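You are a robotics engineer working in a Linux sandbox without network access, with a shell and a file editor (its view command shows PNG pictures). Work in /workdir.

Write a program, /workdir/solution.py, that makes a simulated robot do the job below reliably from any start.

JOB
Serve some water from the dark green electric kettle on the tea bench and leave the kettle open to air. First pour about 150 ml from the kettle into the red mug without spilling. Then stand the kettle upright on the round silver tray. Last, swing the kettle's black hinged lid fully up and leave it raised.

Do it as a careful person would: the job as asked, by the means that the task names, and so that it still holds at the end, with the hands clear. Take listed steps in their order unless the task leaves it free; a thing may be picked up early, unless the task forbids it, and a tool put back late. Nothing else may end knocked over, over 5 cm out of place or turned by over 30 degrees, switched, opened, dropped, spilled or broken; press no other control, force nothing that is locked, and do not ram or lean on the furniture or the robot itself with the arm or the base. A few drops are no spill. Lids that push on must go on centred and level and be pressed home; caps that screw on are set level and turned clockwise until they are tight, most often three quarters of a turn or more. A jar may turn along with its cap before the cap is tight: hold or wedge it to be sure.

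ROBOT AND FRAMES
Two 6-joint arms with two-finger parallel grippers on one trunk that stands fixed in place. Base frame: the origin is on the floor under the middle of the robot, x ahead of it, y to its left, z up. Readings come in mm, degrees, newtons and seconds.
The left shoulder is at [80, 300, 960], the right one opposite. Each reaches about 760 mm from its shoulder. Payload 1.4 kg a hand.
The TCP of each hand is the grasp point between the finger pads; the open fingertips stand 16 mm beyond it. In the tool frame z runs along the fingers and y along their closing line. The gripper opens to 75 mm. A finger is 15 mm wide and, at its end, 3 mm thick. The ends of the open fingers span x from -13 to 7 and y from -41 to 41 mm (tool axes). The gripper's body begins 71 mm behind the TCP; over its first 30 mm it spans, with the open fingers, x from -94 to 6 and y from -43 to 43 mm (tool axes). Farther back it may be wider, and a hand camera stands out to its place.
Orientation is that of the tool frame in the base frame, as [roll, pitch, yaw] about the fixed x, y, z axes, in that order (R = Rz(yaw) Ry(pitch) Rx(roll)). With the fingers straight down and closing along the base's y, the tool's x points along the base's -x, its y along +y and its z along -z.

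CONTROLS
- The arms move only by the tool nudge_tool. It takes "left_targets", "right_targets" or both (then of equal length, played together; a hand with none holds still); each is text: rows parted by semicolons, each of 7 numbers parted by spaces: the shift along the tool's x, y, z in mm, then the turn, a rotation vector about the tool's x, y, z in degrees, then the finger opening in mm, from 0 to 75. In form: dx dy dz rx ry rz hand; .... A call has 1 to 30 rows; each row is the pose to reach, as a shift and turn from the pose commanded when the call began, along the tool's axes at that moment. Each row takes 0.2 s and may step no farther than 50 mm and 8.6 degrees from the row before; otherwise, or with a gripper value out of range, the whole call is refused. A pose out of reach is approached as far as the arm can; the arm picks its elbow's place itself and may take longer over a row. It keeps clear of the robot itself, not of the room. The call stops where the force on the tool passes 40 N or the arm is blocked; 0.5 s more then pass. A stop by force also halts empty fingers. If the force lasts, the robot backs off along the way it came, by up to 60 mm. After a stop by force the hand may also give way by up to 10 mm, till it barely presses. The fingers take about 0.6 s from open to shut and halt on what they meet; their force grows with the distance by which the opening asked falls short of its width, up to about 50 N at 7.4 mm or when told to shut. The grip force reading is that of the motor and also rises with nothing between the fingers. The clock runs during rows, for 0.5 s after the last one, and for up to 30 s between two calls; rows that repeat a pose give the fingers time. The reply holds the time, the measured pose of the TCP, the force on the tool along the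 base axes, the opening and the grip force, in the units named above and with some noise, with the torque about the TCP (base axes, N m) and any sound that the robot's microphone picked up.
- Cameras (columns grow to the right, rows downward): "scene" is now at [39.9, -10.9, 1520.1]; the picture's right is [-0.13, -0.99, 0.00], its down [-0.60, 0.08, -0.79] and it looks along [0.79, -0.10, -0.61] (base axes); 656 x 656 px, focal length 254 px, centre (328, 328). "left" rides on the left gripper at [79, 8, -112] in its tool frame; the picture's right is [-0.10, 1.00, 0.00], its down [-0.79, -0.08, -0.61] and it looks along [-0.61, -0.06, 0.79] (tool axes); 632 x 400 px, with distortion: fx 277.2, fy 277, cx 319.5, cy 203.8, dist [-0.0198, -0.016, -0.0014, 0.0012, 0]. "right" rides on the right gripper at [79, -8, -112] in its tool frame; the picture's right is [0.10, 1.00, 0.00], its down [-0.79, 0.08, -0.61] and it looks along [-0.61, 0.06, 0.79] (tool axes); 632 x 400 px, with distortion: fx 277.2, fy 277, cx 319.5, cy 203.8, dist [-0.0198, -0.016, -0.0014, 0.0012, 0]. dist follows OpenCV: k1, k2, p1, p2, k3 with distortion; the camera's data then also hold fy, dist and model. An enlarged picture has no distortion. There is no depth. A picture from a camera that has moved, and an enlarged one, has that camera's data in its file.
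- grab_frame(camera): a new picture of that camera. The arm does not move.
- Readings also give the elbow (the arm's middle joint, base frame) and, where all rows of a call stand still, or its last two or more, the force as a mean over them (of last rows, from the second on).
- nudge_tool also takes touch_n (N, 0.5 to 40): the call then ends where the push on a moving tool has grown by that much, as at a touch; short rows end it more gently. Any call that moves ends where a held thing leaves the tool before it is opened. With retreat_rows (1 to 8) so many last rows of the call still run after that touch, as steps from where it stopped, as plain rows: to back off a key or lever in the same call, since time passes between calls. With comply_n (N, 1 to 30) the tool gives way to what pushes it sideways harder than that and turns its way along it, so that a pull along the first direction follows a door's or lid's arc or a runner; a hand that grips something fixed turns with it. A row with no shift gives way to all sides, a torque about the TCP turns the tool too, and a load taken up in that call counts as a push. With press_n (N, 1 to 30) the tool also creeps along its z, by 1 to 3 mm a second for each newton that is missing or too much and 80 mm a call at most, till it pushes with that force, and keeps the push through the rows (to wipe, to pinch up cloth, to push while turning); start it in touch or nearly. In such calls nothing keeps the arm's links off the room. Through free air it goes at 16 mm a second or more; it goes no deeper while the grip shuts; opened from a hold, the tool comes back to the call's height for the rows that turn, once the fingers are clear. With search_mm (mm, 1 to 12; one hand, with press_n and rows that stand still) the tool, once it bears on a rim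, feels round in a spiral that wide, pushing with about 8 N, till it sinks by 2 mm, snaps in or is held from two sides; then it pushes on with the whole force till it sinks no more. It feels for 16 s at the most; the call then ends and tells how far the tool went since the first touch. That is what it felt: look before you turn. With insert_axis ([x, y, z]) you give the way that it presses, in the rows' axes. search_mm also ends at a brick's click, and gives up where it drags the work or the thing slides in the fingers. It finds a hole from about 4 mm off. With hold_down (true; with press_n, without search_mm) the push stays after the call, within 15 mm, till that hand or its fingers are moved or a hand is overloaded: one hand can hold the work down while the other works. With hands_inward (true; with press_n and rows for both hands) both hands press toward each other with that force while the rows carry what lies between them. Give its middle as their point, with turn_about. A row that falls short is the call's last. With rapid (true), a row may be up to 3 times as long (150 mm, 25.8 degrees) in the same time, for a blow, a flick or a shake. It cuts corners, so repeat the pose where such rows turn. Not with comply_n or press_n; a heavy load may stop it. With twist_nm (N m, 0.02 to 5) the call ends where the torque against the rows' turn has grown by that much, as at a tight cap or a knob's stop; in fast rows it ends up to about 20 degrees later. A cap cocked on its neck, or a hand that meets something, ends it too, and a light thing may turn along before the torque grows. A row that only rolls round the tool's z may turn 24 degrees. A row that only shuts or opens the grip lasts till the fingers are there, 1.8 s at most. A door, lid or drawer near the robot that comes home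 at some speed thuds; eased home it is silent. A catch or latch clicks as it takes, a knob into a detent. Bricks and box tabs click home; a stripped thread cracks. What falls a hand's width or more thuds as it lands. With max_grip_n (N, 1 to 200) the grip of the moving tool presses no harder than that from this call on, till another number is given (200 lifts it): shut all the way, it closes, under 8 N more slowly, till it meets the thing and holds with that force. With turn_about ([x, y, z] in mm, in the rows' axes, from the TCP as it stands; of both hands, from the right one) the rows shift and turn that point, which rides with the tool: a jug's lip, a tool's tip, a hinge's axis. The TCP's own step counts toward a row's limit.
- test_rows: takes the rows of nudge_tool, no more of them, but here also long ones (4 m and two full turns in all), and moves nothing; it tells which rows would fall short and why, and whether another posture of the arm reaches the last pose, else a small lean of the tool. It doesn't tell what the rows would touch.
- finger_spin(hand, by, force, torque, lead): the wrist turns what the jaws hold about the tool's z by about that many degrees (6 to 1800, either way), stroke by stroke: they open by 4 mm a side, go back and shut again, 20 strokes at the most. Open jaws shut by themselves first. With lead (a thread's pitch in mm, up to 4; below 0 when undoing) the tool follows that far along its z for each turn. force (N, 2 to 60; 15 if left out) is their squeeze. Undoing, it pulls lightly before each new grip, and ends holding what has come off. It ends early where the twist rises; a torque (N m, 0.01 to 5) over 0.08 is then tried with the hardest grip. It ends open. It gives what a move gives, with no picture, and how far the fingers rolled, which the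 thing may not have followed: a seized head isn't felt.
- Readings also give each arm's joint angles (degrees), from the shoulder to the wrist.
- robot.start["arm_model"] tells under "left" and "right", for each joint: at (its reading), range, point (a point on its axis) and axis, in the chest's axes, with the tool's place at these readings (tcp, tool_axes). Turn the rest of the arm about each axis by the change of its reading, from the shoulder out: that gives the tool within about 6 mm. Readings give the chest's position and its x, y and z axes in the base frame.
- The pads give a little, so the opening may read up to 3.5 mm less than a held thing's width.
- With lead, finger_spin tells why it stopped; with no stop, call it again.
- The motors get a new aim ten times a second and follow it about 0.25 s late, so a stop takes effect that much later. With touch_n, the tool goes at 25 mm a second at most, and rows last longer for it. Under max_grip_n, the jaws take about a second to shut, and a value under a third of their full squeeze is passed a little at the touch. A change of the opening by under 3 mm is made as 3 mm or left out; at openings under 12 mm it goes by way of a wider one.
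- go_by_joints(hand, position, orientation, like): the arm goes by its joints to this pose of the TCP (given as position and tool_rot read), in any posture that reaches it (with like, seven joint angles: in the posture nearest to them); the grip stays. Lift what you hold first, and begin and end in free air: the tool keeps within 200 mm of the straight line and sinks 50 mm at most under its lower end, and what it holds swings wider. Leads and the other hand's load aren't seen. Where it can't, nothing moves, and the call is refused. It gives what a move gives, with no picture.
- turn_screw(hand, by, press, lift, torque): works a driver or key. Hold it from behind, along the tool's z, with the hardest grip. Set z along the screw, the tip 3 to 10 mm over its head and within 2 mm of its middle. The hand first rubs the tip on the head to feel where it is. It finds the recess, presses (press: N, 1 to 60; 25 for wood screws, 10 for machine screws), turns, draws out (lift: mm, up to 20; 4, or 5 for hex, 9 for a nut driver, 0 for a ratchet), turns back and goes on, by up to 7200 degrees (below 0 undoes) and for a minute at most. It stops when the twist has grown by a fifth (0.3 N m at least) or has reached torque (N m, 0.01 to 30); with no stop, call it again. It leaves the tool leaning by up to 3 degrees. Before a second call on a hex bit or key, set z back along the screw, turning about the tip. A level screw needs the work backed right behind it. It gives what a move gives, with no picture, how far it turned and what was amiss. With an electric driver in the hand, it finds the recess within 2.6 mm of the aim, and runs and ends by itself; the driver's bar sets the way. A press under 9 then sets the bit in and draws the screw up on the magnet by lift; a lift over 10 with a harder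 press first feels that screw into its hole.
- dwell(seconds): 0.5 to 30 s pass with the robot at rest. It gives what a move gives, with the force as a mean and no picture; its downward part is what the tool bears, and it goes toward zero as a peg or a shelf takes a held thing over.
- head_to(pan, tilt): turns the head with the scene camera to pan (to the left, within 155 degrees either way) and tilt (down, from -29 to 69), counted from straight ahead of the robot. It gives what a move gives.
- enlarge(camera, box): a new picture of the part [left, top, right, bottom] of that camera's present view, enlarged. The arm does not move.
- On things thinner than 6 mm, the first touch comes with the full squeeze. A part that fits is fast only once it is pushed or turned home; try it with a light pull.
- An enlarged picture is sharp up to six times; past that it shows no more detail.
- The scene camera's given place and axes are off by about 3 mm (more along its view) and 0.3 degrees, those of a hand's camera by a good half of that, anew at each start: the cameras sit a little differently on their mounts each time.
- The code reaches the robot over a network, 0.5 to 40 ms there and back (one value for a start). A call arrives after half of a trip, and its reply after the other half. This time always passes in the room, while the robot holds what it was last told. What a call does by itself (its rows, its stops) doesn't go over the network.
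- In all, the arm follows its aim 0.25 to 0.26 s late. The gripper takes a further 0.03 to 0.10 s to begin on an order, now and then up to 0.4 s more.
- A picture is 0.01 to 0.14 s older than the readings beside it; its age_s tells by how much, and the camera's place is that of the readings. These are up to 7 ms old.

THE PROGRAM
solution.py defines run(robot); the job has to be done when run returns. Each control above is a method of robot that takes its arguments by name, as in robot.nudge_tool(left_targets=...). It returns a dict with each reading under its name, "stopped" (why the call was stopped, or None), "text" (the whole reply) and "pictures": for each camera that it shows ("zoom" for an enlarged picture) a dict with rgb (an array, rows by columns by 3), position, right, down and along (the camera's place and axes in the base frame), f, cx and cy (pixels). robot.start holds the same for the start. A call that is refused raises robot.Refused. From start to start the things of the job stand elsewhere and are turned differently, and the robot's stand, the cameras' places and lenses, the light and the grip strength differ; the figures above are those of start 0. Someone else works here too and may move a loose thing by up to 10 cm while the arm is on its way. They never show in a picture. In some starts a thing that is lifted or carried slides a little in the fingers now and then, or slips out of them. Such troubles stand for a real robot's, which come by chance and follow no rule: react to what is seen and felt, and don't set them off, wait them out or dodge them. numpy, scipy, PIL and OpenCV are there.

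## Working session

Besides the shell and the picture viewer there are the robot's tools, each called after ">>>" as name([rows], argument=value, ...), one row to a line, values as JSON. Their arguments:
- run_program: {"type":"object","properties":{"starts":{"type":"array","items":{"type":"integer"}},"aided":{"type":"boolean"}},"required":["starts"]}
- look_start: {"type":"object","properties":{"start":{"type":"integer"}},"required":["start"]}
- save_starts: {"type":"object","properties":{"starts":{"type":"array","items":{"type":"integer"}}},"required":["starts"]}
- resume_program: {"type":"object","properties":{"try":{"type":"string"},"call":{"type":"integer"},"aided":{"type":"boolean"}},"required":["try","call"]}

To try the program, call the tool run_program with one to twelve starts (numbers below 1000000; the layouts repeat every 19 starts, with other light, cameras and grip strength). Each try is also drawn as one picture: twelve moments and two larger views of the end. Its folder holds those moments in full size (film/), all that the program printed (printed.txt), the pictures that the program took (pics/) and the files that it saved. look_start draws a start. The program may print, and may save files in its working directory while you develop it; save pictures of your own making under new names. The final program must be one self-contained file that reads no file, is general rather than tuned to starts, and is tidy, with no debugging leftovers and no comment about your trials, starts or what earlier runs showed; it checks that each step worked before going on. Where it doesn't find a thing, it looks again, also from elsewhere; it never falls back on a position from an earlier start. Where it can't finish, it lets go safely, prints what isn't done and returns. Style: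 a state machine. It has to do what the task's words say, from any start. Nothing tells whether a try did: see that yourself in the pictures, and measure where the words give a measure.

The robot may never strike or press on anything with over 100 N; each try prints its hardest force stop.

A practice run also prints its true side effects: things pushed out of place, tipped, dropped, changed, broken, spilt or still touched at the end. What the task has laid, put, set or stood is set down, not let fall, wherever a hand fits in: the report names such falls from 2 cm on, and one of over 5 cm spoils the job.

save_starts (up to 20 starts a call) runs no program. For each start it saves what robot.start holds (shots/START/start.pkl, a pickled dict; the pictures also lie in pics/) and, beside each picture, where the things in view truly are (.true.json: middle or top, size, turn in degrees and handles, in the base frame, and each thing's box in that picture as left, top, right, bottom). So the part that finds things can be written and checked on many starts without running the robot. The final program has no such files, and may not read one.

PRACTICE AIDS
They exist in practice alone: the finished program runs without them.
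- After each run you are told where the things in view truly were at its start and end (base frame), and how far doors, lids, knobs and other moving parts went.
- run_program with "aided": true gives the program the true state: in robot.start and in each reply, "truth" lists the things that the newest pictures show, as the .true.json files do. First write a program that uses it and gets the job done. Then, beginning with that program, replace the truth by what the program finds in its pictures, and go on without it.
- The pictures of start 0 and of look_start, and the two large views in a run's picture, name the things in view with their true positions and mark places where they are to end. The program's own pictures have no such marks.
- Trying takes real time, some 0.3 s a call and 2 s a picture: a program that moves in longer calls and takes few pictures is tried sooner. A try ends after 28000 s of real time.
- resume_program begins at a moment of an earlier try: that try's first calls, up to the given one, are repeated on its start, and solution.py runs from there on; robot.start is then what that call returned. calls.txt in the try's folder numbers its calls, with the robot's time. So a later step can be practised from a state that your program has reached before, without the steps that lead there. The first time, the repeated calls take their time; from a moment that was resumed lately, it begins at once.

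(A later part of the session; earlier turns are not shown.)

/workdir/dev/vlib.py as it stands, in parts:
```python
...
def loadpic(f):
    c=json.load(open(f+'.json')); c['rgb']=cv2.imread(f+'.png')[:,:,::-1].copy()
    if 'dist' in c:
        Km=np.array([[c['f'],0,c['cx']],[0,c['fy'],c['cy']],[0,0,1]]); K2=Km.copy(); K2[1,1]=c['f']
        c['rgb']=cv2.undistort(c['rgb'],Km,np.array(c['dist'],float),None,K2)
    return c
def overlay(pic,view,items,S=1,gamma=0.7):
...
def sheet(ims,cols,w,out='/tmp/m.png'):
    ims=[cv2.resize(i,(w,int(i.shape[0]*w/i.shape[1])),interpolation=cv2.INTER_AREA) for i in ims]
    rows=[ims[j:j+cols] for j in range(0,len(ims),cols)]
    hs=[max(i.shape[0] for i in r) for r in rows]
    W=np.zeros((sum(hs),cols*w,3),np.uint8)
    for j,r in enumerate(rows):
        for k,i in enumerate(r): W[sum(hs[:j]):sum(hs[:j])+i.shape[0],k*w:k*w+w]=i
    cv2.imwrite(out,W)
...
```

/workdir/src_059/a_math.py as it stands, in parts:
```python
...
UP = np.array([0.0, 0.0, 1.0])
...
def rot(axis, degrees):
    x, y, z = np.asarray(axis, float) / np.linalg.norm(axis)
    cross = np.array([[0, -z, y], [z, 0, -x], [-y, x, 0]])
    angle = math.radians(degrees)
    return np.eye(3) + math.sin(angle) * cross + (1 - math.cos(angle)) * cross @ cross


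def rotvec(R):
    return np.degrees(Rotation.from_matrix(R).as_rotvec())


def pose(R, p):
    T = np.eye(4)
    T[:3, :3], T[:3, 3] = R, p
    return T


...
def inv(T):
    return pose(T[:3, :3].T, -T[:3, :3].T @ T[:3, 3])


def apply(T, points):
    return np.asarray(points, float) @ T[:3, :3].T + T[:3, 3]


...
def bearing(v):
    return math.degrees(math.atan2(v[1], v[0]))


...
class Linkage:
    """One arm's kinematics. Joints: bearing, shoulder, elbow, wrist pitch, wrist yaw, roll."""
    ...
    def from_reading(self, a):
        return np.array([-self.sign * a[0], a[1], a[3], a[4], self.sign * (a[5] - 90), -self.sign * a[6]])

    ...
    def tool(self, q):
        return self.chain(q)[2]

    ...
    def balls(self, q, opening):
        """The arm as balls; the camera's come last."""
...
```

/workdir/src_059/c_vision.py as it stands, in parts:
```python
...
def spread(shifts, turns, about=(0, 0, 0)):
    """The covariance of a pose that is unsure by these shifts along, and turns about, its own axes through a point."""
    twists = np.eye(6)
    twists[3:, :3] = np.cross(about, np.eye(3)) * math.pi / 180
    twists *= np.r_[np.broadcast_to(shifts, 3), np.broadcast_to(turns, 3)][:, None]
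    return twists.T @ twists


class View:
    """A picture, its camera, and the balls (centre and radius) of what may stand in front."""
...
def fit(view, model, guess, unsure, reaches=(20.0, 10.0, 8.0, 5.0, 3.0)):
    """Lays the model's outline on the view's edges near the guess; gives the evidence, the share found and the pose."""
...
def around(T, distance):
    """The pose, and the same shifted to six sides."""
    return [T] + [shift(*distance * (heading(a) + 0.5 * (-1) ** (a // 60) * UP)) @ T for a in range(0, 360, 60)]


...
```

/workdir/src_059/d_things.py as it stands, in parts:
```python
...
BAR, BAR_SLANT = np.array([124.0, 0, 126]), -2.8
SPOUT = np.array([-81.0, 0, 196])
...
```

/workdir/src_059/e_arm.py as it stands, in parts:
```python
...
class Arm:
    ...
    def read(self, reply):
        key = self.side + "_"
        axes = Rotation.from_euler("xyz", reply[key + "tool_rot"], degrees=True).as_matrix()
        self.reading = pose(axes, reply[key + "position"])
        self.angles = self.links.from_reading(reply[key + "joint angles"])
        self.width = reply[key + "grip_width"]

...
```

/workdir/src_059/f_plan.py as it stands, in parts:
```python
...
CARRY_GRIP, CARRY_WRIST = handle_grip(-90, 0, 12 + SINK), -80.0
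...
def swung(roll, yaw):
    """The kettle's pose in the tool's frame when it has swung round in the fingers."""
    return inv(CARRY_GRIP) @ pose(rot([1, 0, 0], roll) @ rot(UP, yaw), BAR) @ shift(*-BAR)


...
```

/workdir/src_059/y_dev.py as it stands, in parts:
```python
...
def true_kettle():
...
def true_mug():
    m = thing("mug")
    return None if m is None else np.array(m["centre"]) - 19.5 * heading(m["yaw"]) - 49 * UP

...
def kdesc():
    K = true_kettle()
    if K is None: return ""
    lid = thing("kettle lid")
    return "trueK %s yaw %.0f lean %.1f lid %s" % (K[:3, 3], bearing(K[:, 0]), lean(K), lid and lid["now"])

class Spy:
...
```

View /tmp/m.png

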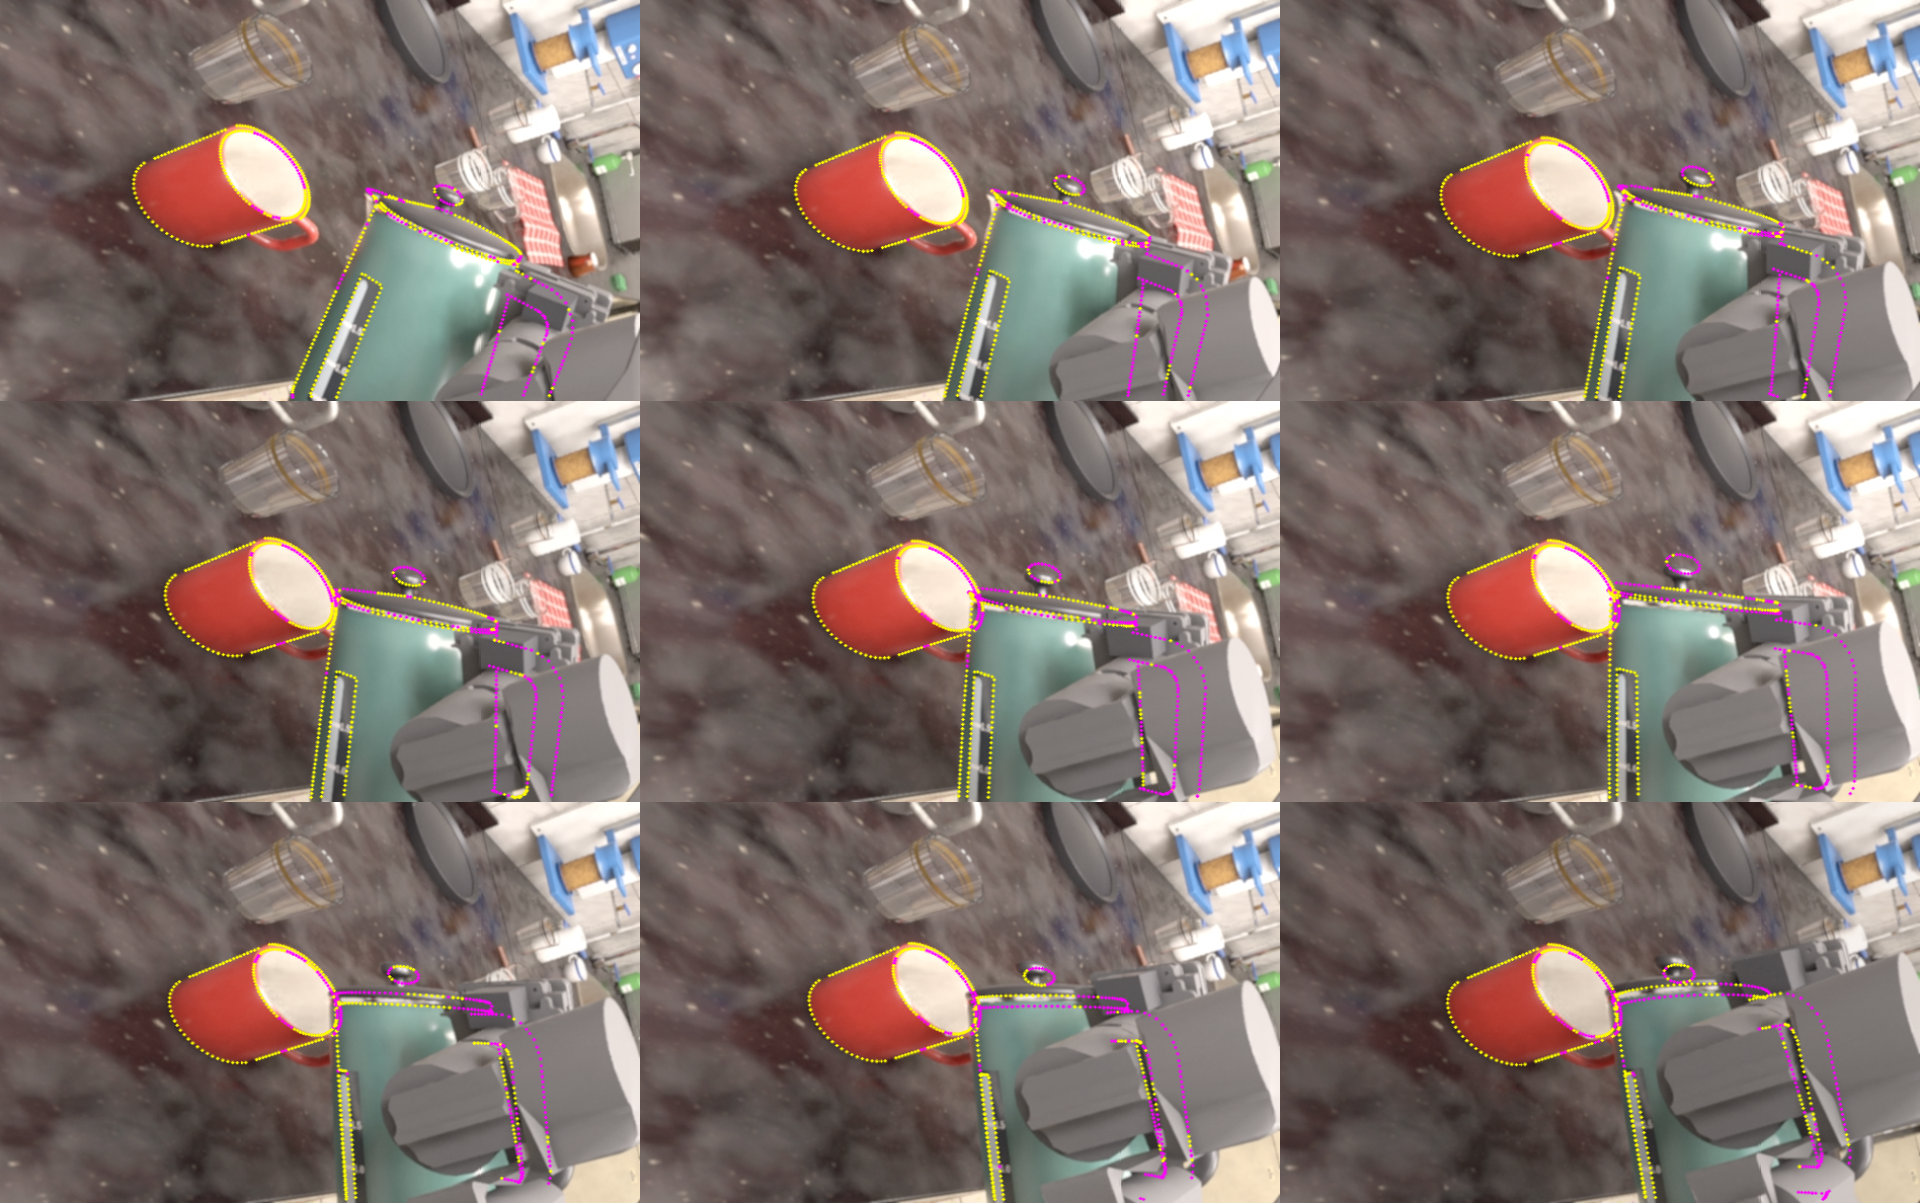

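```bash
cd /workdir && ls runs/060_start297; sed -n 1,84p src/y_dev.py
```

```text
calls.txt
film
film.png
pics
printed.txt
solution.py

import pickle, inspect, time, traceback
np.set_printoptions(precision=1, suppress=True, linewidth=220)
MODEL = {"kettle c": (29, 0, 98), "kettle h": (122.6, 0, 113), "kettle lid c": (1, 0.5, 199), "kettle lid h": (-15, 0, 222),
         "kettle lid p": (59.3, 0, 199), "ax": (59.3, 100, 199), "kettle switch c": (53, -96.7, 22), "kettle switch h": (56, -101, 26), "kettle switch p": (34.2, -63, 22)}
D = {"n": 0, "calls": 0, "clock": 0, "fits": 0}

def thing(name):
    t = [x for x in D.get("truth") or [] if x["name"] == name and "centre" in x]
    return t[0] if t else None

def true_kettle():
    p = {}
    for x in D.get("truth") or []:
        if x["name"].startswith("kettle") and "centre" in x:
            p[x["name"] + " c"] = x["centre"]
            p[x["name"] + " h"] = x["handles"][0]
            if "pivot" in x:
                p[x["name"] + " p"] = x["pivot"]
            if x["name"] == "kettle lid":
                p["ax"] = np.array(x["pivot"]) + 100 * np.array(x["axis"])
                if abs(x["now"]) > 1:
                    del p["kettle lid c"], p["kettle lid h"]
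    if len(p) < 4:
        return None
    A = np.array([MODEL[k] for k in p], float)
    B = np.array([p[k] for k in p], float)
    R = Rotation.align_vectors(B - B.mean(0), A - A.mean(0))[0].as_matrix()
    return pose(R, B.mean(0) - R @ A.mean(0))

def true_mug():
    m = thing("mug")
    return None if m is None else np.array(m["centre"]) - 19.5 * heading(m["yaw"]) - 49 * UP

def say(*a):
    print("%4d %5.1f" % (D["calls"], D["clock"]), *a, file=LOG, flush=True)

def kdesc():
    K = true_kettle()
    if K is None: return ""
    lid = thing("kettle lid")
    return "trueK %s yaw %.0f lean %.1f lid %s" % (K[:3, 3], bearing(K[:, 0]), lean(K), lid and lid["now"])

class Spy:
    def __init__(self, robot):
        self.r, self.start, self.Refused = robot, robot.start, robot.Refused
        D["truth"] = robot.start.get("truth")
    def __getattr__(self, name):
        def call(**k):
            D["calls"] += 1
            r = getattr(self.r, name)(**k)
            D["clock"] = r.get("clock", D["clock"])
            if r.get("truth"):
                names = {x["name"] for x in r["truth"]}
                D["truth"] = r["truth"] + [x for x in D["truth"] if x["name"] not in names and not x["name"].startswith("kettle")]
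            if r.get("heard"): say("heard", r["heard"])
            if r.get("stopped"): say("STOPPED", r["stopped"])
            D["reply"] = r
            if "left_finger_force" in r: D["force"] = {s: r[s + "_finger_force"] for s in ("left", "right")}
            return r
        return call

_View_init = View.__init__
def _vi(self, picture, balls):
    _View_init(self, picture, balls); self.rgb, self.call = picture["rgb"], D["calls"]; self.png = cv2.imencode(".png", np.asarray(picture["rgb"]))[1]
View.__init__ = _vi

def overlay(view, model, T):
    im = getattr(view, "im", None)
    if im is None: im = view.im = (255 * (np.asarray(view.rgb) / 255.) ** 0.75).astype(np.uint8)[:, :, ::-1].copy()
    off = np.linspace(-3, 3, 25)
    rows, peaks = view.edges(model, T, off)
    if len(rows):
        for (u, v), o in zip(view.project(apply(T, rows[:, :3])), (peaks @ np.exp(-0.5 * (off / 0.6) ** 2)) > 0.15):
            cv2.circle(im, (int(round(u * 4)), int(round(v * 4))), 4, (0, 255, 255) if o else (255, 0, 255), -1, cv2.LINE_AA, 2)
    cv2.imwrite("fit_%03d.jpg" % view.call, im)

_fit = fit
def fit(*a, **k):
    r = _fit(*a, **k); D.setdefault("last", []).append(r); return r

_best_fit = best_fit
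def best_fit(view, model, guesses, *a, **k):
    D["last"] = []
```

```bash
cd /workdir && cat > src/z_peek.py <<'E'

def run(robot):
    spy = Spy(robot)
    spy.grab_frame(camera="scene"); r = spy.grab_frame(camera="left")
    r = spy.dwell(seconds=0.5)
    K, m = true_kettle(), true_mug()
    links = Linkage("right"); q = links.from_reading(r["right_joint angles"]); T = links.tool(q)
    print(kdesc(), "mug", m)
    print("y axis up %.1f" % math.degrees(math.asin(K[2, 1])), "spout", rot(UP, -bearing(-K[:, 0] + K[:, 2])) @ (apply(K, SPOUT) - m), "heading", bearing(K[:, 2]))
    H = CARRY_GRIP @ inv(T) @ K
    print("right q", q, "held vs plan (raw readings)", apply(H, BAR) - BAR, rotvec(H[:3, :3]), "w", r["right_grip_width"])
E
./build.sh src/y_dev.py src/z_peek.py
```

```text
(no output)
```

>>> resume_program(try="060_start297", call=52, aided=true)

```text
start 297: the program ran to its end; ended at 82 s after 3 calls; force stops 0; side effects: kettle is still touched; picture: runs/062_start297/film.png
truly, at the start (base frame, mm): kettle middle [568.0, 186.0, 1018.0], turned 176.0 degrees; mug middle [605.0, -427.0, 969.0], turned -124.0 degrees; serving tray top [610.0, -148.0, 922.0], turned 178.0 degrees; kettle lid middle [596.0, 184.0, 1119.0], turned to -0.0 degrees (shut 0.0, open 82.0); kettle switch middle [550.0, 284.0, 942.0], turned to -0.0 degrees (shut 0.0, open 14.0); serving tray middle [610.0, -148.0, 930.0], turned 178.0 degrees; tokens drawer middle [628.0, -430.0, 764.0], slid to 0.0 (shut 0.0, open 336.0); spoons drawer middle [628.0, 21.0, 764.0], slid to 0.0 (shut 0.0, open 336.0)
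truly, at the end (base frame, mm): kettle middle [541.0, -264.0, 1209.0], turned -150.0 degrees; mug middle [605.0, -427.0, 969.0], turned -124.0 degrees; serving tray top [610.0, -148.0, 922.0], turned 178.0 degrees; kettle lid middle [613.0, -240.0, 1281.0], turned to -0.0 degrees (shut 0.0, open 82.0); kettle switch middle [443.0, -199.0, 1168.0], turned to -0.0 degrees (shut 0.0, open 14.0); serving tray middle [610.0, -148.0, 930.0], turned 178.0 degrees
truly, parts that move: kettle lid turns from 0 (shut) to 82 (open) degrees: -0 at the start, -0 to -0 on the way, -0 at the end; kettle switch turns from 0 (shut) to 14 (open) degrees: -0 at the start, -0 to -0 on the way, -0 at the end; tokens drawer slides from 0 (shut) to 336 (open) mm: 0 at the start, 0 to 0 on the way, 0 at the end; spoons drawer slides from 0 (shut) to 336 (open) mm: 0 at the start, 0 to 0 on the way, 0 at the end; gas knob turns from 0 (shut) to 160 (open) degrees: 0 at the start, 0 to 0 on the way, 0 at the end; coffee plate dial turns from 0 (shut) to 160 (open) degrees: 0 at the start, 0 to 0 on the way, 0 at the end
trueK [ 514.2 -264.1 1110.3] yaw -150 lean 31.1 lid -0.0 mug [ 615.9 -410.8  920. ]
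y axis up -7.1 spout [137.  165.2 317.7] heading 14.178753389844525
right q [ 20.4   9.7  70.6   4.  -76.2 -32.4] held vs plan (raw readings) [-14.9  19.   -6.5] [-11.2  -5.8  -3.2] w 21.4
```

>>> resume_program(try="060_start297", call=67, aided=true)

```text
start 297: the program ran to its end; ended at 100 s after 3 calls; force stops 0; side effects: kettle tipped; kettle is still touched; picture: runs/063_start297/film.png
truly, at the start (base frame, mm): kettle middle [568.0, 186.0, 1018.0], turned 176.0 degrees; mug middle [605.0, -427.0, 969.0], turned -124.0 degrees; serving tray top [610.0, -148.0, 922.0], turned 178.0 degrees; kettle lid middle [596.0, 184.0, 1119.0], turned to -0.0 degrees (shut 0.0, open 82.0); kettle switch middle [550.0, 284.0, 942.0], turned to -0.0 degrees (shut 0.0, open 14.0); serving tray middle [610.0, -148.0, 930.0], turned 178.0 degrees; tokens drawer middle [628.0, -430.0, 764.0], slid to 0.0 (shut 0.0, open 336.0); spoons drawer middle [628.0, 21.0, 764.0], slid to 0.0 (shut 0.0, open 336.0)
truly, at the end (base frame, mm): kettle middle [433.0, -430.0, 1132.0], turned -166.0 degrees; mug middle [605.0, -427.0, 969.0], turned -124.0 degrees; serving tray top [610.0, -148.0, 922.0], turned 178.0 degrees; kettle lid middle [529.0, -419.0, 1172.0], turned to -0.0 degrees (shut 0.0, open 82.0); kettle switch middle [345.0, -344.0, 1112.0], turned to -0.0 degrees (shut 0.0, open 14.0); tea glass middle [760.0, -480.0, 966.0], turned 150.0 degrees
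truly, parts that move: kettle lid turns from 0 (shut) to 82 (open) degrees: -0 at the start, -0 to -0 on the way, -0 at the end; kettle switch turns from 0 (shut) to 14 (open) degrees: -0 at the start, -0 to -0 on the way, -0 at the end; tokens drawer slides from 0 (shut) to 336 (open) mm: 0 at the start, 0 to 0 on the way, 0 at the end; spoons drawer slides from 0 (shut) to 336 (open) mm: 0 at the start, 0 to 0 on the way, 0 at the end
trueK [ 374.3 -432.7 1048.7] yaw -166 lean 51.9 lid -0.0 mug [ 615.9 -410.8  920. ]
y axis up -4.5 spout [-38.   10.7 186.4] heading 5.133931609349179
right q [  1.3  -7.5 104.  -10.  -72.3 -52.7] held vs plan (raw readings) [-14.3  18.3   2.4] [-11.4  -4.8  -2.5] w 21.4
```

>>> resume_program(try="060_start297", call=113, aided=true)

```text
start 297: the program ran to its end; ended at 154 s after 3 calls; force stops 0; side effects: kettle tipped; kettle is still touched; picture: runs/064_start297/film.png
truly, at the start (base frame, mm): kettle middle [568.0, 186.0, 1018.0], turned 176.0 degrees; mug middle [605.0, -427.0, 969.0], turned -124.0 degrees; serving tray top [610.0, -148.0, 922.0], turned 178.0 degrees; kettle lid middle [596.0, 184.0, 1119.0], turned to -0.0 degrees (shut 0.0, open 82.0); kettle switch middle [550.0, 284.0, 942.0], turned to -0.0 degrees (shut 0.0, open 14.0); serving tray middle [610.0, -148.0, 930.0], turned 178.0 degrees; tokens drawer middle [628.0, -430.0, 764.0], slid to 0.0 (shut 0.0, open 336.0); spoons drawer middle [628.0, 21.0, 764.0], slid to 0.0 (shut 0.0, open 336.0)
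truly, at the end (base frame, mm): kettle middle [468.0, -413.0, 1137.0], turned -166.0 degrees; mug middle [605.0, -427.0, 969.0], turned -124.0 degrees; serving tray top [610.0, -148.0, 922.0], turned 178.0 degrees; kettle lid middle [570.0, -391.0, 1138.0], turned to -0.0 degrees (shut 0.0, open 82.0); kettle switch middle [370.0, -336.0, 1140.0], turned to -0.0 degrees (shut 0.0, open 14.0); tea glass middle [760.0, -480.0, 966.0], turned 150.0 degrees; serving tray middle [610.0, -148.0, 930.0], turned 178.0 degrees
truly, parts that move: kettle lid turns from 0 (shut) to 82 (open) degrees: -0 at the start, -0 to -0 on the way, -0 at the end; kettle switch turns from 0 (shut) to 14 (open) degrees: -0 at the start, -0 to -0 on the way, -0 at the end; tokens drawer slides from 0 (shut) to 336 (open) mm: 0 at the start, 0 to 0 on the way, 0 at the end; spoons drawer slides from 0 (shut) to 336 (open) mm: 0 at the start, 0 to 0 on the way, 0 at the end
trueK [ 384.  -430.9 1081.7] yaw -166 lean 73.8 lid -0.0 mug [ 615.9 -410.8  920. ]
y axis up -0.5 spout [-20.   29.9 138.4] heading 12.113364601693636
right q [  5.9   6.8  90.5 -10.2 -72.2 -75.1] held vs plan (raw readings) [-11.4  21.1   9.3] [-11.3  -4.3  -2.3] w 21.4
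```

>>> resume_program(try="060_start297", call=145, aided=true)

```text
start 297: the program ran to its end; ended at 191 s after 3 calls; force stops 0; side effects: kettle tipped; spilled 6 ml or g; kettle is still touched; something was spilt; picture: runs/065_start297/film.png
truly, at the start (base frame, mm): kettle middle [568.0, 186.0, 1018.0], turned 176.0 degrees; mug middle [605.0, -427.0, 969.0], turned -124.0 degrees; serving tray top [610.0, -148.0, 922.0], turned 178.0 degrees; kettle lid middle [596.0, 184.0, 1119.0], turned to -0.0 degrees (shut 0.0, open 82.0); kettle switch middle [550.0, 284.0, 942.0], turned to -0.0 degrees (shut 0.0, open 14.0); serving tray middle [610.0, -148.0, 930.0], turned 178.0 degrees; tokens drawer middle [628.0, -430.0, 764.0], slid to 0.0 (shut 0.0, open 336.0); spoons drawer middle [628.0, 21.0, 764.0], slid to 0.0 (shut 0.0, open 336.0)
truly, at the end (base frame, mm): kettle middle [484.0, -406.0, 1164.0], turned 169.0 degrees; mug middle [605.0, -427.0, 969.0], turned -124.0 degrees; serving tray top [610.0, -148.0, 922.0], turned 178.0 degrees; kettle lid middle [584.0, -382.0, 1143.0], turned to -0.0 degrees (shut 0.0, open 82.0); tea glass middle [760.0, -480.0, 966.0], turned 150.0 degrees; serving tray middle [610.0, -148.0, 930.0], turned 178.0 degrees
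truly, parts that move: kettle lid turns from 0 (shut) to 82 (open) degrees: -0 at the start, -0 to -0 on the way, -0 at the end; kettle switch turns from 0 (shut) to 14 (open) degrees: -0 at the start, -0 to -0 on the way, -0 at the end; tokens drawer slides from 0 (shut) to 336 (open) mm: 0 at the start, 0 to 0 on the way, 0 at the end; spoons drawer slides from 0 (shut) to 336 (open) mm: 0 at the start, 0 to 0 on the way, 0 at the end
trueK [ 391.4 -429.5 1127.8] yaw 172 lean 85.9 lid -0.0 mug [ 615.9 -410.8  920. ]
y axis up 1.6 spout [-21.9  33.2 141.1] heading 13.971114004256258
right q [  7.5  14.7  77.6  -5.1 -72.3 -87.7] held vs plan (raw readings) [-9.  21.1 13.9] [-11.2  -3.9  -1.9] w 21.1
```

>>> resume_program(try="060_start297", call=159, aided=true)

```text
start 297: the program ran to its end; ended at 205 s after 3 calls; force stops 0; side effects: kettle tipped; spilled 8 ml or g; kettle is still touched; something was spilt; picture: runs/066_start297/film.png
truly, at the start (base frame, mm): kettle middle [568.0, 186.0, 1018.0], turned 176.0 degrees; mug middle [605.0, -427.0, 969.0], turned -124.0 degrees; serving tray top [610.0, -148.0, 922.0], turned 178.0 degrees; kettle lid middle [596.0, 184.0, 1119.0], turned to -0.0 degrees (shut 0.0, open 82.0); kettle switch middle [550.0, 284.0, 942.0], turned to -0.0 degrees (shut 0.0, open 14.0); serving tray middle [610.0, -148.0, 930.0], turned 178.0 degrees; tokens drawer middle [628.0, -430.0, 764.0], slid to 0.0 (shut 0.0, open 336.0); spoons drawer middle [628.0, 21.0, 764.0], slid to 0.0 (shut 0.0, open 336.0)
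truly, at the end (base frame, mm): kettle middle [492.0, -403.0, 1165.0], turned 84.0 degrees; mug middle [605.0, -427.0, 969.0], turned -124.0 degrees; serving tray top [610.0, -148.0, 922.0], turned 178.0 degrees; kettle lid middle [589.0, -380.0, 1136.0], turned to 0.0 degrees (shut 0.0, open 82.0); tea glass middle [760.0, -480.0, 966.0], turned 150.0 degrees; serving tray middle [610.0, -148.0, 930.0], turned 178.0 degrees
truly, parts that move: kettle lid turns from 0 (shut) to 82 (open) degrees: -0 at the start, -0 to -0 on the way, 0 at the end; kettle switch turns from 0 (shut) to 14 (open) degrees: -0 at the start, -0 to -0 on the way, -0 at the end; tokens drawer slides from 0 (shut) to 336 (open) mm: 0 at the start, 0 to 0 on the way, 0 at the end; spoons drawer slides from 0 (shut) to 336 (open) mm: 0 at the start, 0 to 0 on the way, 0 at the end
trueK [ 396.9 -429.6 1138.1] yaw 85 lean 91.0 lid 0.0 mug [ 615.9 -410.8  920. ]
y axis up 2.8 spout [-23.7  32.3 133.9] heading 14.664065240776093
right q [  8.1  17.8  74.5  -5.  -72.2 -92.7] held vs plan (raw readings) [-8.2 21.5 15.2] [-11.1  -4.   -2.1] w 21.1
```

```bash
cd /workdir && cp final_059.py solution.py
```

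```text
(no output)
```

```bash
cd /workdir && ./sm 04[1-9] 05[3458] 061 | cut -c1-150 | grep pours | grep -v "pours 0" | sed -E 's/ (turn|take|carr|aim|pour|plac|unla|swin|reco|put_)+//g' ; grep -h "check_load" runs/05[3458]*/log.txt runs/04[4-9]*/log.txt | sed -E 's/ +/ /g; s/\[ /[/g' | cut -c1-140
```

```text
041_start100 L5 |s 20 tilt 92.9 -17..-12 -1..2 125..150 | tugs 1 | minfit 0.71@11 line_up |  208 315.2 end
041_start104 L9 |s 23 tilt
041_start107 L12 |s 24 tilt 94.2 -22..-13 5..13 122..150 | tugs 2 | minfit 0.63@32 line_up |  223 331.0 en
041_start96 L1 |s 21 tilt 93.4 -14..-7 4..9 125..152 | tugs 2 | minfit 0.72@118 line_up |  199 293.3 end trueK 
041_start97 L2 |s 22 tilt 94.2 -20..-14 1..5 123..147 | tugs 1 | minfit 0.43@28 find_mug |  189 282.6 end trueK
041_start98 L3 |s 25 tilt 93.5 -18..-10 -3..11 115..152 | tugs 1 | minfit 0.74@164 line_up |  218 326.7 en
042_start114 L0 |s 81 tilt 90.9 -23..9 -7..24 113..158 | tugs 1 | minfit 0.60@151 mug_i
042_start118 L4 |s 21 tilt 92.0 -18..-14 0..5 123..150 | tugs 2 | minfit 0.74@231 line_up |  254
042_start120 L6 |s 19 tilt 91.6 -16..-12 1..4 123..147 | tugs 2 | minfit 0.74@167 line_up |  190 309.1 end true
042_start121 L7 |s 20 tilt 94.2 -19..-11 2..6 124..146 | tugs 1 | minfit 0.76@153 line_up |  206 340.1 end
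042_start122 L8 |s 21 tilt 91.7 -17..-9 0..5 121..150 | tugs 1 | minfit 0.71@185 line_up |  234 381.6
042_start124 L10 |s 35 tilt 92.3 -20..-12 7..22 123..152 | tugs 1 | minfit 0.72@13 line_up |  251 426.9 en
043_start114 L0 |s 52 tilt 91.2 -26..3 0..23 116..149 | tugs 0 | minfit 0.68@248 water_in |  266 411.7 end trueK [ 387.3 -413.9 1046.8] yaw 
044_start125 L11 |s 20 tilt 91.4 -19..-15 0..5 120..145 | tugs 2 | minfit 0.75@133 line_up |  188 314.9 end tru
044_start127 L13 |s 19 tilt 92.5 -19..-11 0..5 120..147 | tugs 3 | minfit 0.74@124 line_up |  183 324.2 end tru
044_start129 L15 |s 20 tilt 93.0 -18..-8 1..8 123..148 | tugs 3 | minfit 0.71@13 line_up |  215 357.9 end 
044_start130 L16 |s 22 tilt 92.0 -14..-11 -10..4 125..152 | tugs 2 | minfit 0.74@120 line_up |  185 315.3 end t
044_start133 L0 |s 22 tilt 93.6 -17..-13 -8..4 123..146 | tugs 3 | minfit 0.65@62 |  212 357.9 end tr
046_start117 L3 |s 21 tilt 94.2 -17..-12 -1..4 124..149 | tugs 1 | minfit 0.66@61 |  209 338.1 end tr
046_start128 L14 |s 21 tilt 93.4 -14..-9 -2..4 126..151 | tugs 1 | minfit 0.19@36 |  197 316.4 end trueK [
046_start131 L17 |s 20 tilt 92.8 -18..-11 -9..2 124..146 | tugs 1 | minfit 0.51@78 |  234 383.8 
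046_start132 L18 |s 21 tilt 93.1 -15..-9 -9..3 124..156 | tugs 2 | minfit 0.70@140 |  242 398.5 
047_start128 L14 |s 21 tilt 93.4 -13..-9 -1..3 124..151 | tugs 1 | minfit 0.
049_start134 L1 |s 22 tilt 93.1 -16..-10 -2..3 123..147 | tugs 2 | minfit 0.52@13 line_
049_start137 L4 |s 21 tilt 94.0 -20..-13 0..2 124..147 | tugs 2 | minfit
049_start140 L7 |s 21 tilt 94.1 -17..-11 -1..2 123..148 | tugs 1 | minfit 0.53@11 
049_start142 L9 |s 22 tilt 93.1 -17..-12 -1..2 120..151 | tugs 2 | 
053_start212 L3 |s 36 tilt 91.8 -19..-13 -3..5 123..153 |
054_start212 L3 |s 20 tilt 92.5 -18..-11 -2..3 121..149 | tugs 2 | minfit 0.50@53 find_mug |  217 353.4 en
054_start221 L12 |s 21 tilt 95.0 -23..-17 4..11 126..144 | tugs 8 | minfit 0.29@5
054_start230 L2 |s 22 tilt 93.2 -19..-13 -3..1 124..146 | tugs 1 | minfit 0.64@29 find_mug |  196 314.7 end tru
054_start231 L3 |s 21 tilt 93.8 -18..-11 -2..2 122..144 | tugs 2 | minfit 0.46@76 find_mug |  24
054_start235 L7 |s 20 tilt 92.2 -14..-10 -3..1 126..155 | tugs 1 | minfit 0.49@53 find_mug |  212 346.5 en
054_start250 L3 |s 20 tilt 92.5 -16..-12 -5..-1 124..148 | tugs 1 | minfit 0.51@75 find_mug |  230 37
058_start261 L14 |s 25 tilt 95.4 -16..-11 -2..3 125..150 | tugs 0 | minfit 0.45@26 find_mug |  127 187.7 end trueK [ 206. -413
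058_start271 L5 |s 22 tilt 94.1 -16..-9 0..6 125..150 | tugs 0 | minfit 0.42@51 find_mug |  142 215.2 end trueK [ 310.5 -
058_start276 L10 |s 24 tilt 93.4 -17..-14 -2..2 121..148 | tugs 0 | minfit 0.45@50 find_mug |  147 219.1 end trueK [ 330.
058_start278 L12 |s 22 tilt 90.3 -21..-10 -3..2 114..145 | tugs 0 | minfit 0.34@63 |  141 212.5 end trueK [ 386.8 -4
061_start297 L12 |s 24 tilt 94.9 -20..-14 8..13 128..153 | tugs 0 | minfit 0.29@54 find_mug |  147 210.6 end trueK [ 389.
 55 86.7 fit check_load kettle 93/100 ev120 [508.4 -311.8 1107.9] moved 13/6.0 vs true [2.2 5.2 -4.5] [-0. 0.4 -0.2]
 90 147.0 fit check_load kettle 92/100 ev100 [530. -189.5 1113.8] moved 20/8.5 vs true [7.9 4.6 -8.3] [-0.1 0.7 0.8]
 159 270.5 fit check_load kettle 90/100 ev97 [560.6 -110. 1109.5] moved 5/1.2 vs true [6.5 5.9 -6.3] [-0.7 0.4 1. ]
 191 328.3 fit check_load kettle 92/100 ev90 [550.3 -163.4 1110.9] moved 14/5.4 vs true [8.2 5.7 -8. ] [-0. 0.4 0.6]
 267 462.5 fit check_load kettle 91/100 ev131 [570.3 -155.6 1101. ] moved 6/0.8 vs true [4.1 6.8 -4.8] [0.5 0.8 0.8]
 51 81.7 fit check_load kettle 91/100 ev97 [537.9 -199.1 1113.8] moved 16/5.9 vs true [8.5 4.5 -8.9] [-0.3 0.5 0.9]
 129 217.6 fit check_load kettle 91/100 ev124 [570.9 -152.5 1097.7] moved 8/1.1 vs true [3.9 7. -3.7] [0.1 0.4 0.5]
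 51 79.8 fit check_load kettle 91/100 ev102 [528.5 -239.9 1108.9] moved 20/7.5 vs true [3.3 -1.3 -1.7] [-0.2 0.2 0.1]
 130 220.0 fit check_load kettle 91/100 ev157 [574.2 -250.7 1090.7] moved 9/1.1 vs true [5.3 -2.3 -3.6] [0.2 0.8 0.5]
 27 44.6 fit check_load kettle 90/100 ev84 [541.2 -242.5 1115.9] moved 15/2.8 vs true [9. -4.8 -5.2] [-0.5 0.2 0.1]
 111 187.9 fit check_load kettle 82/100 ev161 [556. -178.1 1086.2] moved 4/5.7 vs true [8. -3.7 -5.8] [0.4 1.3 0.3]
 74 113.9 fit check_load kettle 90/100 ev91 [530.8 -201.7 1113.1] moved 18/6.5 vs true [6.7 -5.1 -6.7] [-0.3 0.4 0.2]
 154 253.2 fit check_load kettle 87/100 ev121 [565.5 -166.9 1103.6] moved 6/1.9 vs true [1.2 -3.6 -2.9] [1.3 1.3 -0.1]
 51 79.5 fit check_load kettle 94/100 ev103 [518. -158.4 1099.3] moved 12/5.3 vs true [6.9 2.1 -8.2] [-0.1 0.7 0.8]
 126 214.1 fit check_load kettle 88/100 ev128 [578.6 -167.1 1101.6] moved 6/8.0 vs true [3.5 2.3 -7.5] [0.7 2. 0.9]
 73 116.8 fit check_load kettle 92/100 ev70 [526.9 -195.5 1120.8] moved 10/14.0 vs true [-2.1 -3.1 -0.7] [-1. 0.1 -0.2]
 148 250.3 fit check_load kettle 88/100 ev122 [566.6 -136.6 1106.6] moved 10/1.8 vs true [4.5 -4.3 -6. ] [-0.4 0.7 0.2]
 24 40.7 fit check_load kettle 95/100 ev184 [434.6 -48. 1071.6] moved 13/3.1 vs true [1. 3.1 -3.2] [0.6 0.7 0.4]
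 49 80.6 fit check_load kettle 88/100 ev142 [474.6 -108.8 1096.1] moved 10/6.3 vs true [8.4 -2.2 -7.8] [-0.2 1.1 0.4]
 48 81.1 fit check_load kettle 95/100 ev136 [486.2 -138. 1095. ] moved 6/7.0 vs true [2.5 -1.4 -7.3] [-0.3 0.8 0.2]
 49 81.4 fit check_load kettle 56/100 ev43 FAIL [517.2 -244. 1101.9] moved 26/4.3 vs true [9.8 1.6 -9. ] [-0.7 1.2 0.7]
 26 40.0 fit check_load kettle 91/100 ev158 [485. 14.1 973.4] moved 5/7.1 vs true [5.9 2.9 -5. ] [0.3 1.1 -0.3]
 101 180.1 fit check_load kettle 85/100 ev153 [530.2 -202.9 1048.3] moved 7/1.4 vs true [8.8 0.8 -8.1] [0.2 1.3 0.5]
 24 40.2 fit check_load kettle 92/100 ev167 [465.4 51.1 976.9] moved 2/6.0 vs true [-0.6 4.8 -3.3] [0.1 0.6 0.7]
 98 182.7 fit check_load kettle 87/100 ev183 [426.1 -171.9 1048.5] moved 2/4.9 vs true [0.6 4.8 -4. ] [0.3 0.7 1.2]
 25 38.3 fit check_load kettle 33/100 ev-1 FAIL [451.8 68.5 999. ] moved 37/7.4 vs true [14.7 -14.4 12.2] [27.5 12.4 34. ]
 103 159.5 fit check_load kettle 39/100 ev15 FAIL [435. -220.6 1041.9] moved 48/10.1 vs true [13.6 -9. -36.8] [33.1 17.6 27.4]
 166 247.9 fit check_load kettle 91/100 ev196 [407.7 -129.2 1039.7] moved 10/2.7 vs true [3.9 2.2 -4.1] [0.1 0.7 0.4]
 186 281.6 fit check_load kettle 41/100 ev29 FAIL [392.2 -243.3 1083.4] moved 29/4.9 vs true [12.6 4.6 25. ] [20.3 2.6 22. ]
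 217 328.7 fit check_load kettle 89/100 ev194 [431.9 -129.7 1043.3] moved 10/4.5 vs true [3.4 2.2 -2.8] [0.5 0.7 0.2]
 297 477.4 fit check_load kettle 85/100 ev196 [408.3 -158.7 1057. ] moved 7/4.7 vs true [2.6 2.8 -3.5] [0.6 0.9 0.3]
 52 80.2 fit check_load kettle 95/100 ev163 [468.6 35.5 1010.2] moved 6/5.4 vs true [2.9 6.6 -4.5] [0.3 1. 0.4]
 128 219.6 fit check_load kettle 85/100 ev160 [525.8 -128.8 1057.6] moved 1/1.1 vs true [6.1 5.9 -5.7] [0.2 1.1 1.1]
 24 39.6 fit check_load kettle 97/100 ev177 [480.7 39. 986.4] moved 11/3.0 vs true [1.1 0.2 -3.9] [0.1 0.9 0.1]
 104 185.3 fit check_load kettle 87/100 ev172 [513.4 -175.8 1075.6] moved 9/3.9 vs true [2.8 -0.9 -4.7] [0.5 1.1 0.5]
 46 76.2 fit check_load kettle 90/100 ev141 [535.3 -70.5 1032.2] moved 6/6.6 vs true [-2.8 3.2 -3.7] [0.8 0.7 -0.1]
 128 221.0 fit check_load kettle 86/100 ev172 [512.4 -218. 1061.3] moved 2/7.8 vs true [-0.2 2.1 -4. ] [0.5 0.6 0.2]
 27 39.6 fit check_load kettle 39/100 ev13 FAIL [446.9 62.9 958.6] moved 31/9.3 vs true [29.4 4.4 -2.8] [16. -2. 19.1]
 48 78.4 fit check_load kettle 91/100 ev110 [489.8 -353.4 1100.9] moved 14/7.9 vs true [1.2 0.6 -4.9] [0. 0.1 1.1]
 127 212.9 fit check_load kettle 82/100 ev123 [552. -246.5 1112.5] moved 5/1.2 vs true [0.2 2.5 -3. ] [0.1 0.3 1.1]
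 24 37.7 fit check_load kettle 91/100 ev187 [428.9 89.7 988.6] moved 10/3.9 vs true [4.2 2.4 -4.6] [0.2 1. 0.3]
 101 181.1 fit check_load kettle 85/100 ev175 [408. -140.4 1092.6] moved 12/5.0 vs true [5.8 2.1 -3.9] [0.7 0.4 1.3]
 66 110.2 fit check_load kettle 89/100 ev174 [413.4 92.3 985.5] moved 6/4.7 vs true [3.2 1.6 -5.5] [0.2 1.2 0.3]
 140 250.2 fit check_load kettle 88/100 ev173 [475. -137.6 1092.5] moved 8/6.2 vs true [3.3 0.5 -6.5] [0.7 1.2 0.4]
 68 112.2 fit check_load kettle 91/100 ev48 [553.4 -83.3 1098.2] moved 10/9.3 vs true [3.8 4.5 -0.6] [1.2 0.3 1.3]
 147 257.1 fit check_load kettle 87/100 ev134 [560.4 -156.7 1093. ] moved 15/4.9 vs true [9. 2. -7.8] [1.1 1.8 1.3]
 27 39.6 fit check_load kettle 42/100 ev8 FAIL [453.2 69.6 1004.7] moved 34/11.7 vs true [-3.9 -12.2 4.6] [28.6 16.4 28.9]
 30 46.7 fit check_load kettle 93/100 ev184 [435.3 64.2 996.8] moved 3/0.4 vs true [2.5 2.7 -5.6] [0.3 1.5 -0.2]
 84 132.1 fit check_load kettle 92/100 ev188 [433.3 82.1 984.5] moved 8/4.8 vs true [4.5 2.4 -4.2] [0.2 1. 0.6]
 162 275.8 fit check_load kettle 84/100 ev189 [414.9 -146.2 1089.9] moved 10/11.4 vs true [5. 1.6 -4.8] [0.9 0.9 1.1]
 41 61.3 fit check_load kettle 95/100 ev162 [487.5 19.4 995.5] moved 7/2.8 vs true [0.8 0.9 -4.7] [0.1 0.6 0.6]
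 106 162.4 fit check_load kettle 86/100 ev149 [474.7 19.1 1025.9] moved 8/5.6 vs true [-2.1 6.8 -1.8] [0.4 0.9 0.2]
 58 93.1 fit check_load kettle 83/100 ev102 [549.5 -65.8 1094. ] moved 11/4.3 vs true [5.4 -0.4 -2.1] [0.8 0.8 0.3]
 42 62.2 fit check_load kettle 95/100 ev167 [481.6 18.8 997.3] moved 7/4.2 vs true [1.4 0.9 -4. ] [0.1 0.8 0.8]
 128 226.1 fit check_load kettle 91/100 ev177 [495.5 -104. 1087.4] moved 4/7.1 vs true [1.8 1.4 -4.6] [0.6 1. 0.2]
 134 228.3 fit check_load kettle 89/100 ev179 [499.1 -100.8 1084.1] moved 1/0.3 vs true [2.3 1.3 -4.7] [0.3 0.8 0.3]
 104 164.4 fit check_load kettle 87/100 ev150 [477.3 21.6 1024.8] moved 7/4.3 vs true [-1.8 6.9 -2.4] [0.4 1.1 0.2]
 191 325.9 fit check_load kettle 88/100 ev142 [572.5 -123.7 1084.8] moved 6/6.1 vs true [4.4 5.5 -4.2] [-0.2 0.8 0.7]
 197 327.9 fit check_load kettle 86/100 ev149 [573.4 -117.6 1086.6] moved 0/0.1 vs true [4.1 5.6 -4.4] [-0.2 1. 1. ]
 63 99.2 fit check_load kettle 82/100 ev103 [552.8 -63.3 1102.3] moved 10/3.8 vs true [4.9 -0.4 -1.6] [1. 0.9 0.3]
 147 258.0 fit check_load kettle 92/100 ev143 [582.5 -157.8 1098.4] moved 7/1.9 vs true [8.1 -1.9 -2.8] [0.6 0.9 0.6]
 154 260.7 fit check_load kettle 86/100 ev135 [586.7 -150.5 1092.1] moved 1/1.0 vs true [9.5 -1.7 -2.3] [-0.2 0.3 0.6]
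 127 197.0 fit check_load kettle 93/100 ev121 [479.6 29.9 1058.5] moved 3/7.2 vs true [0.7 5.9 -7.2] [0.3 1.4 -0.5]
 214 358.8 fit check_load kettle 87/100 ev160 [425.2 -134.9 1083.7] moved 8/1.2 vs true [2. 5.1 -5.2] [0.3 0.9 0.7]
 221 362.6 fit check_load kettle 86/100 ev168 [433.1 -85.7 1078.6] moved 2/0.2 vs true [1.2 4.9 -3.6] [0.3 1. 0.9]
```

```bash
cd /workdir && cat > /tmp/q.py <<'E'
exec(open('/workdir/dev/vlib.py').read())
L=Linkage('right'); b=np.array([2.6,-3.7,1.7,-1.5,-4.3,2.7]); mug=np.array([615.9,-410.8,920])
for q,d,rv in (([20.4,9.7,70.6,4,-76.2,-32.4],[-14.9,19,-6.5],[-11.2,-5.8,-3.2]),([1.3,-7.5,104,-10,-72.3,-52.7],[-14.3,18.3,2.4],[-11.4,-4.8,-2.5]),([5.9,6.8,90.5,-10.2,-72.2,-75.1],[-11.4,21.1,9.3],[-11.3,-4.3,-2.3]),([7.5,14.7,77.6,-5.1,-72.3,-87.7],[-9,21.1,13.9],[-11.2,-3.9,-1.9])):
    q=np.array(q,float); R=Rotation.from_rotvec(rv,degrees=True).as_matrix()
    H=pose(R,BAR+d-R@BAR); K=L.tool(q)@inv(CARRY_GRIP)@H
    B=L.tool(q-b)@inv(CARRY_GRIP)
    print('true-believed spout',apply(K,SPOUT)-apply(B,SPOUT),'bar',apply(K,BAR)-apply(B,BAR),'rot',rotvec((inv(B)@K)[:3,:3]))
    if q[0]==20.4: K0=K;q0=q; held=inv(L.tool(q-b))@K
    else: print('   with held seen at check_load: spout',apply(K,SPOUT)-apply(L.tool(q-b)@held,SPOUT))
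# head picture at check_load
p=loadpic('/workdir/runs/060_start297/pics/064_zoom'); v=View(p,np.vstack([L.balls(q0-b,21.4)]))
believed=L.tool(q0-b)@inv(CARRY_GRIP)
ims=[]
for rise in (0,):
    R=[fit(v,kettle_model,g,spread(10,4,BAR)) for g in around(believed,15)]
    for ev,sh,T in R: print('%.0f %.2f'%(ev,sh),apply(T,SPOUT)-apply(K0,SPOUT),rotvec((inv(K0)@T)[:3,:3]))
    T=max(R,key=lambda r:r[0])[2]
    R=[fit(v,kettle_model,L.tool(q0-b)@swung(a,c),spread(10,6,BAR)) for a,c in itertools.product(range(-48,25,12),repeat=2)]
    ev,sh,T2=max(R,key=lambda r:r[0]); print('swung %.0f %.2f'%(ev,sh),apply(T2,SPOUT)-apply(K0,SPOUT),rotvec((inv(K0)@T2)[:3,:3]))
sheet([overlay(p,v,[(kettle_model,X)]) for X in (K0,T,T2)],3,640)
E
python3 /tmp/q.py
```

```text
true-believed spout [ 10.7 -25.6   3.8] bar [-5.1 -0.   3.7] rot [-11.6   0.5  -4.4]
true-believed spout [  7.6 -26.1   5.2] bar [-2.4  0.9  2. ] rot [-12.2   1.4  -3.8]
   with held seen at check_load: spout [ 2.3  0.9 -0.4]
true-believed spout [ 12.2 -22.4  10.6] bar [-2.   1.4  6.8] rot [-12.8   1.8  -3.2]
   with held seen at check_load: spout [2.3 3.  3.7]
true-believed spout [ 14.4 -16.9  12.6] bar [-1.4  3.5  9.3] rot [-12.9   2.2  -2.5]
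   with held seen at check_load: spout [2.5 7.5 5.6]
76 0.93 [11.4 -3.6 -4.3] [0.1 1.1 1. ]
77 0.94 [ 19.7  -7.1 -11. ] [-0.1  1.   0.8]
77 0.92 [14.6 -4.5 -6.7] [0.1 1.1 1.1]
75 0.91 [ 8.3 -2.8 -2. ] [-0.1  0.9  0.7]
61 0.76 [-38.1   8.7  -1.7] [1.7 2.6 0.2]
38 0.62 [-24.3  18.3  28.2] [5.2 6.  8.6]
83 0.85 [ 20.9  -9.2 -28.8] [1.5 2.4 1.3]
swung 77 0.91 [14.4 -5.5 -7. ] [-0.2  0.9  0.5]
```

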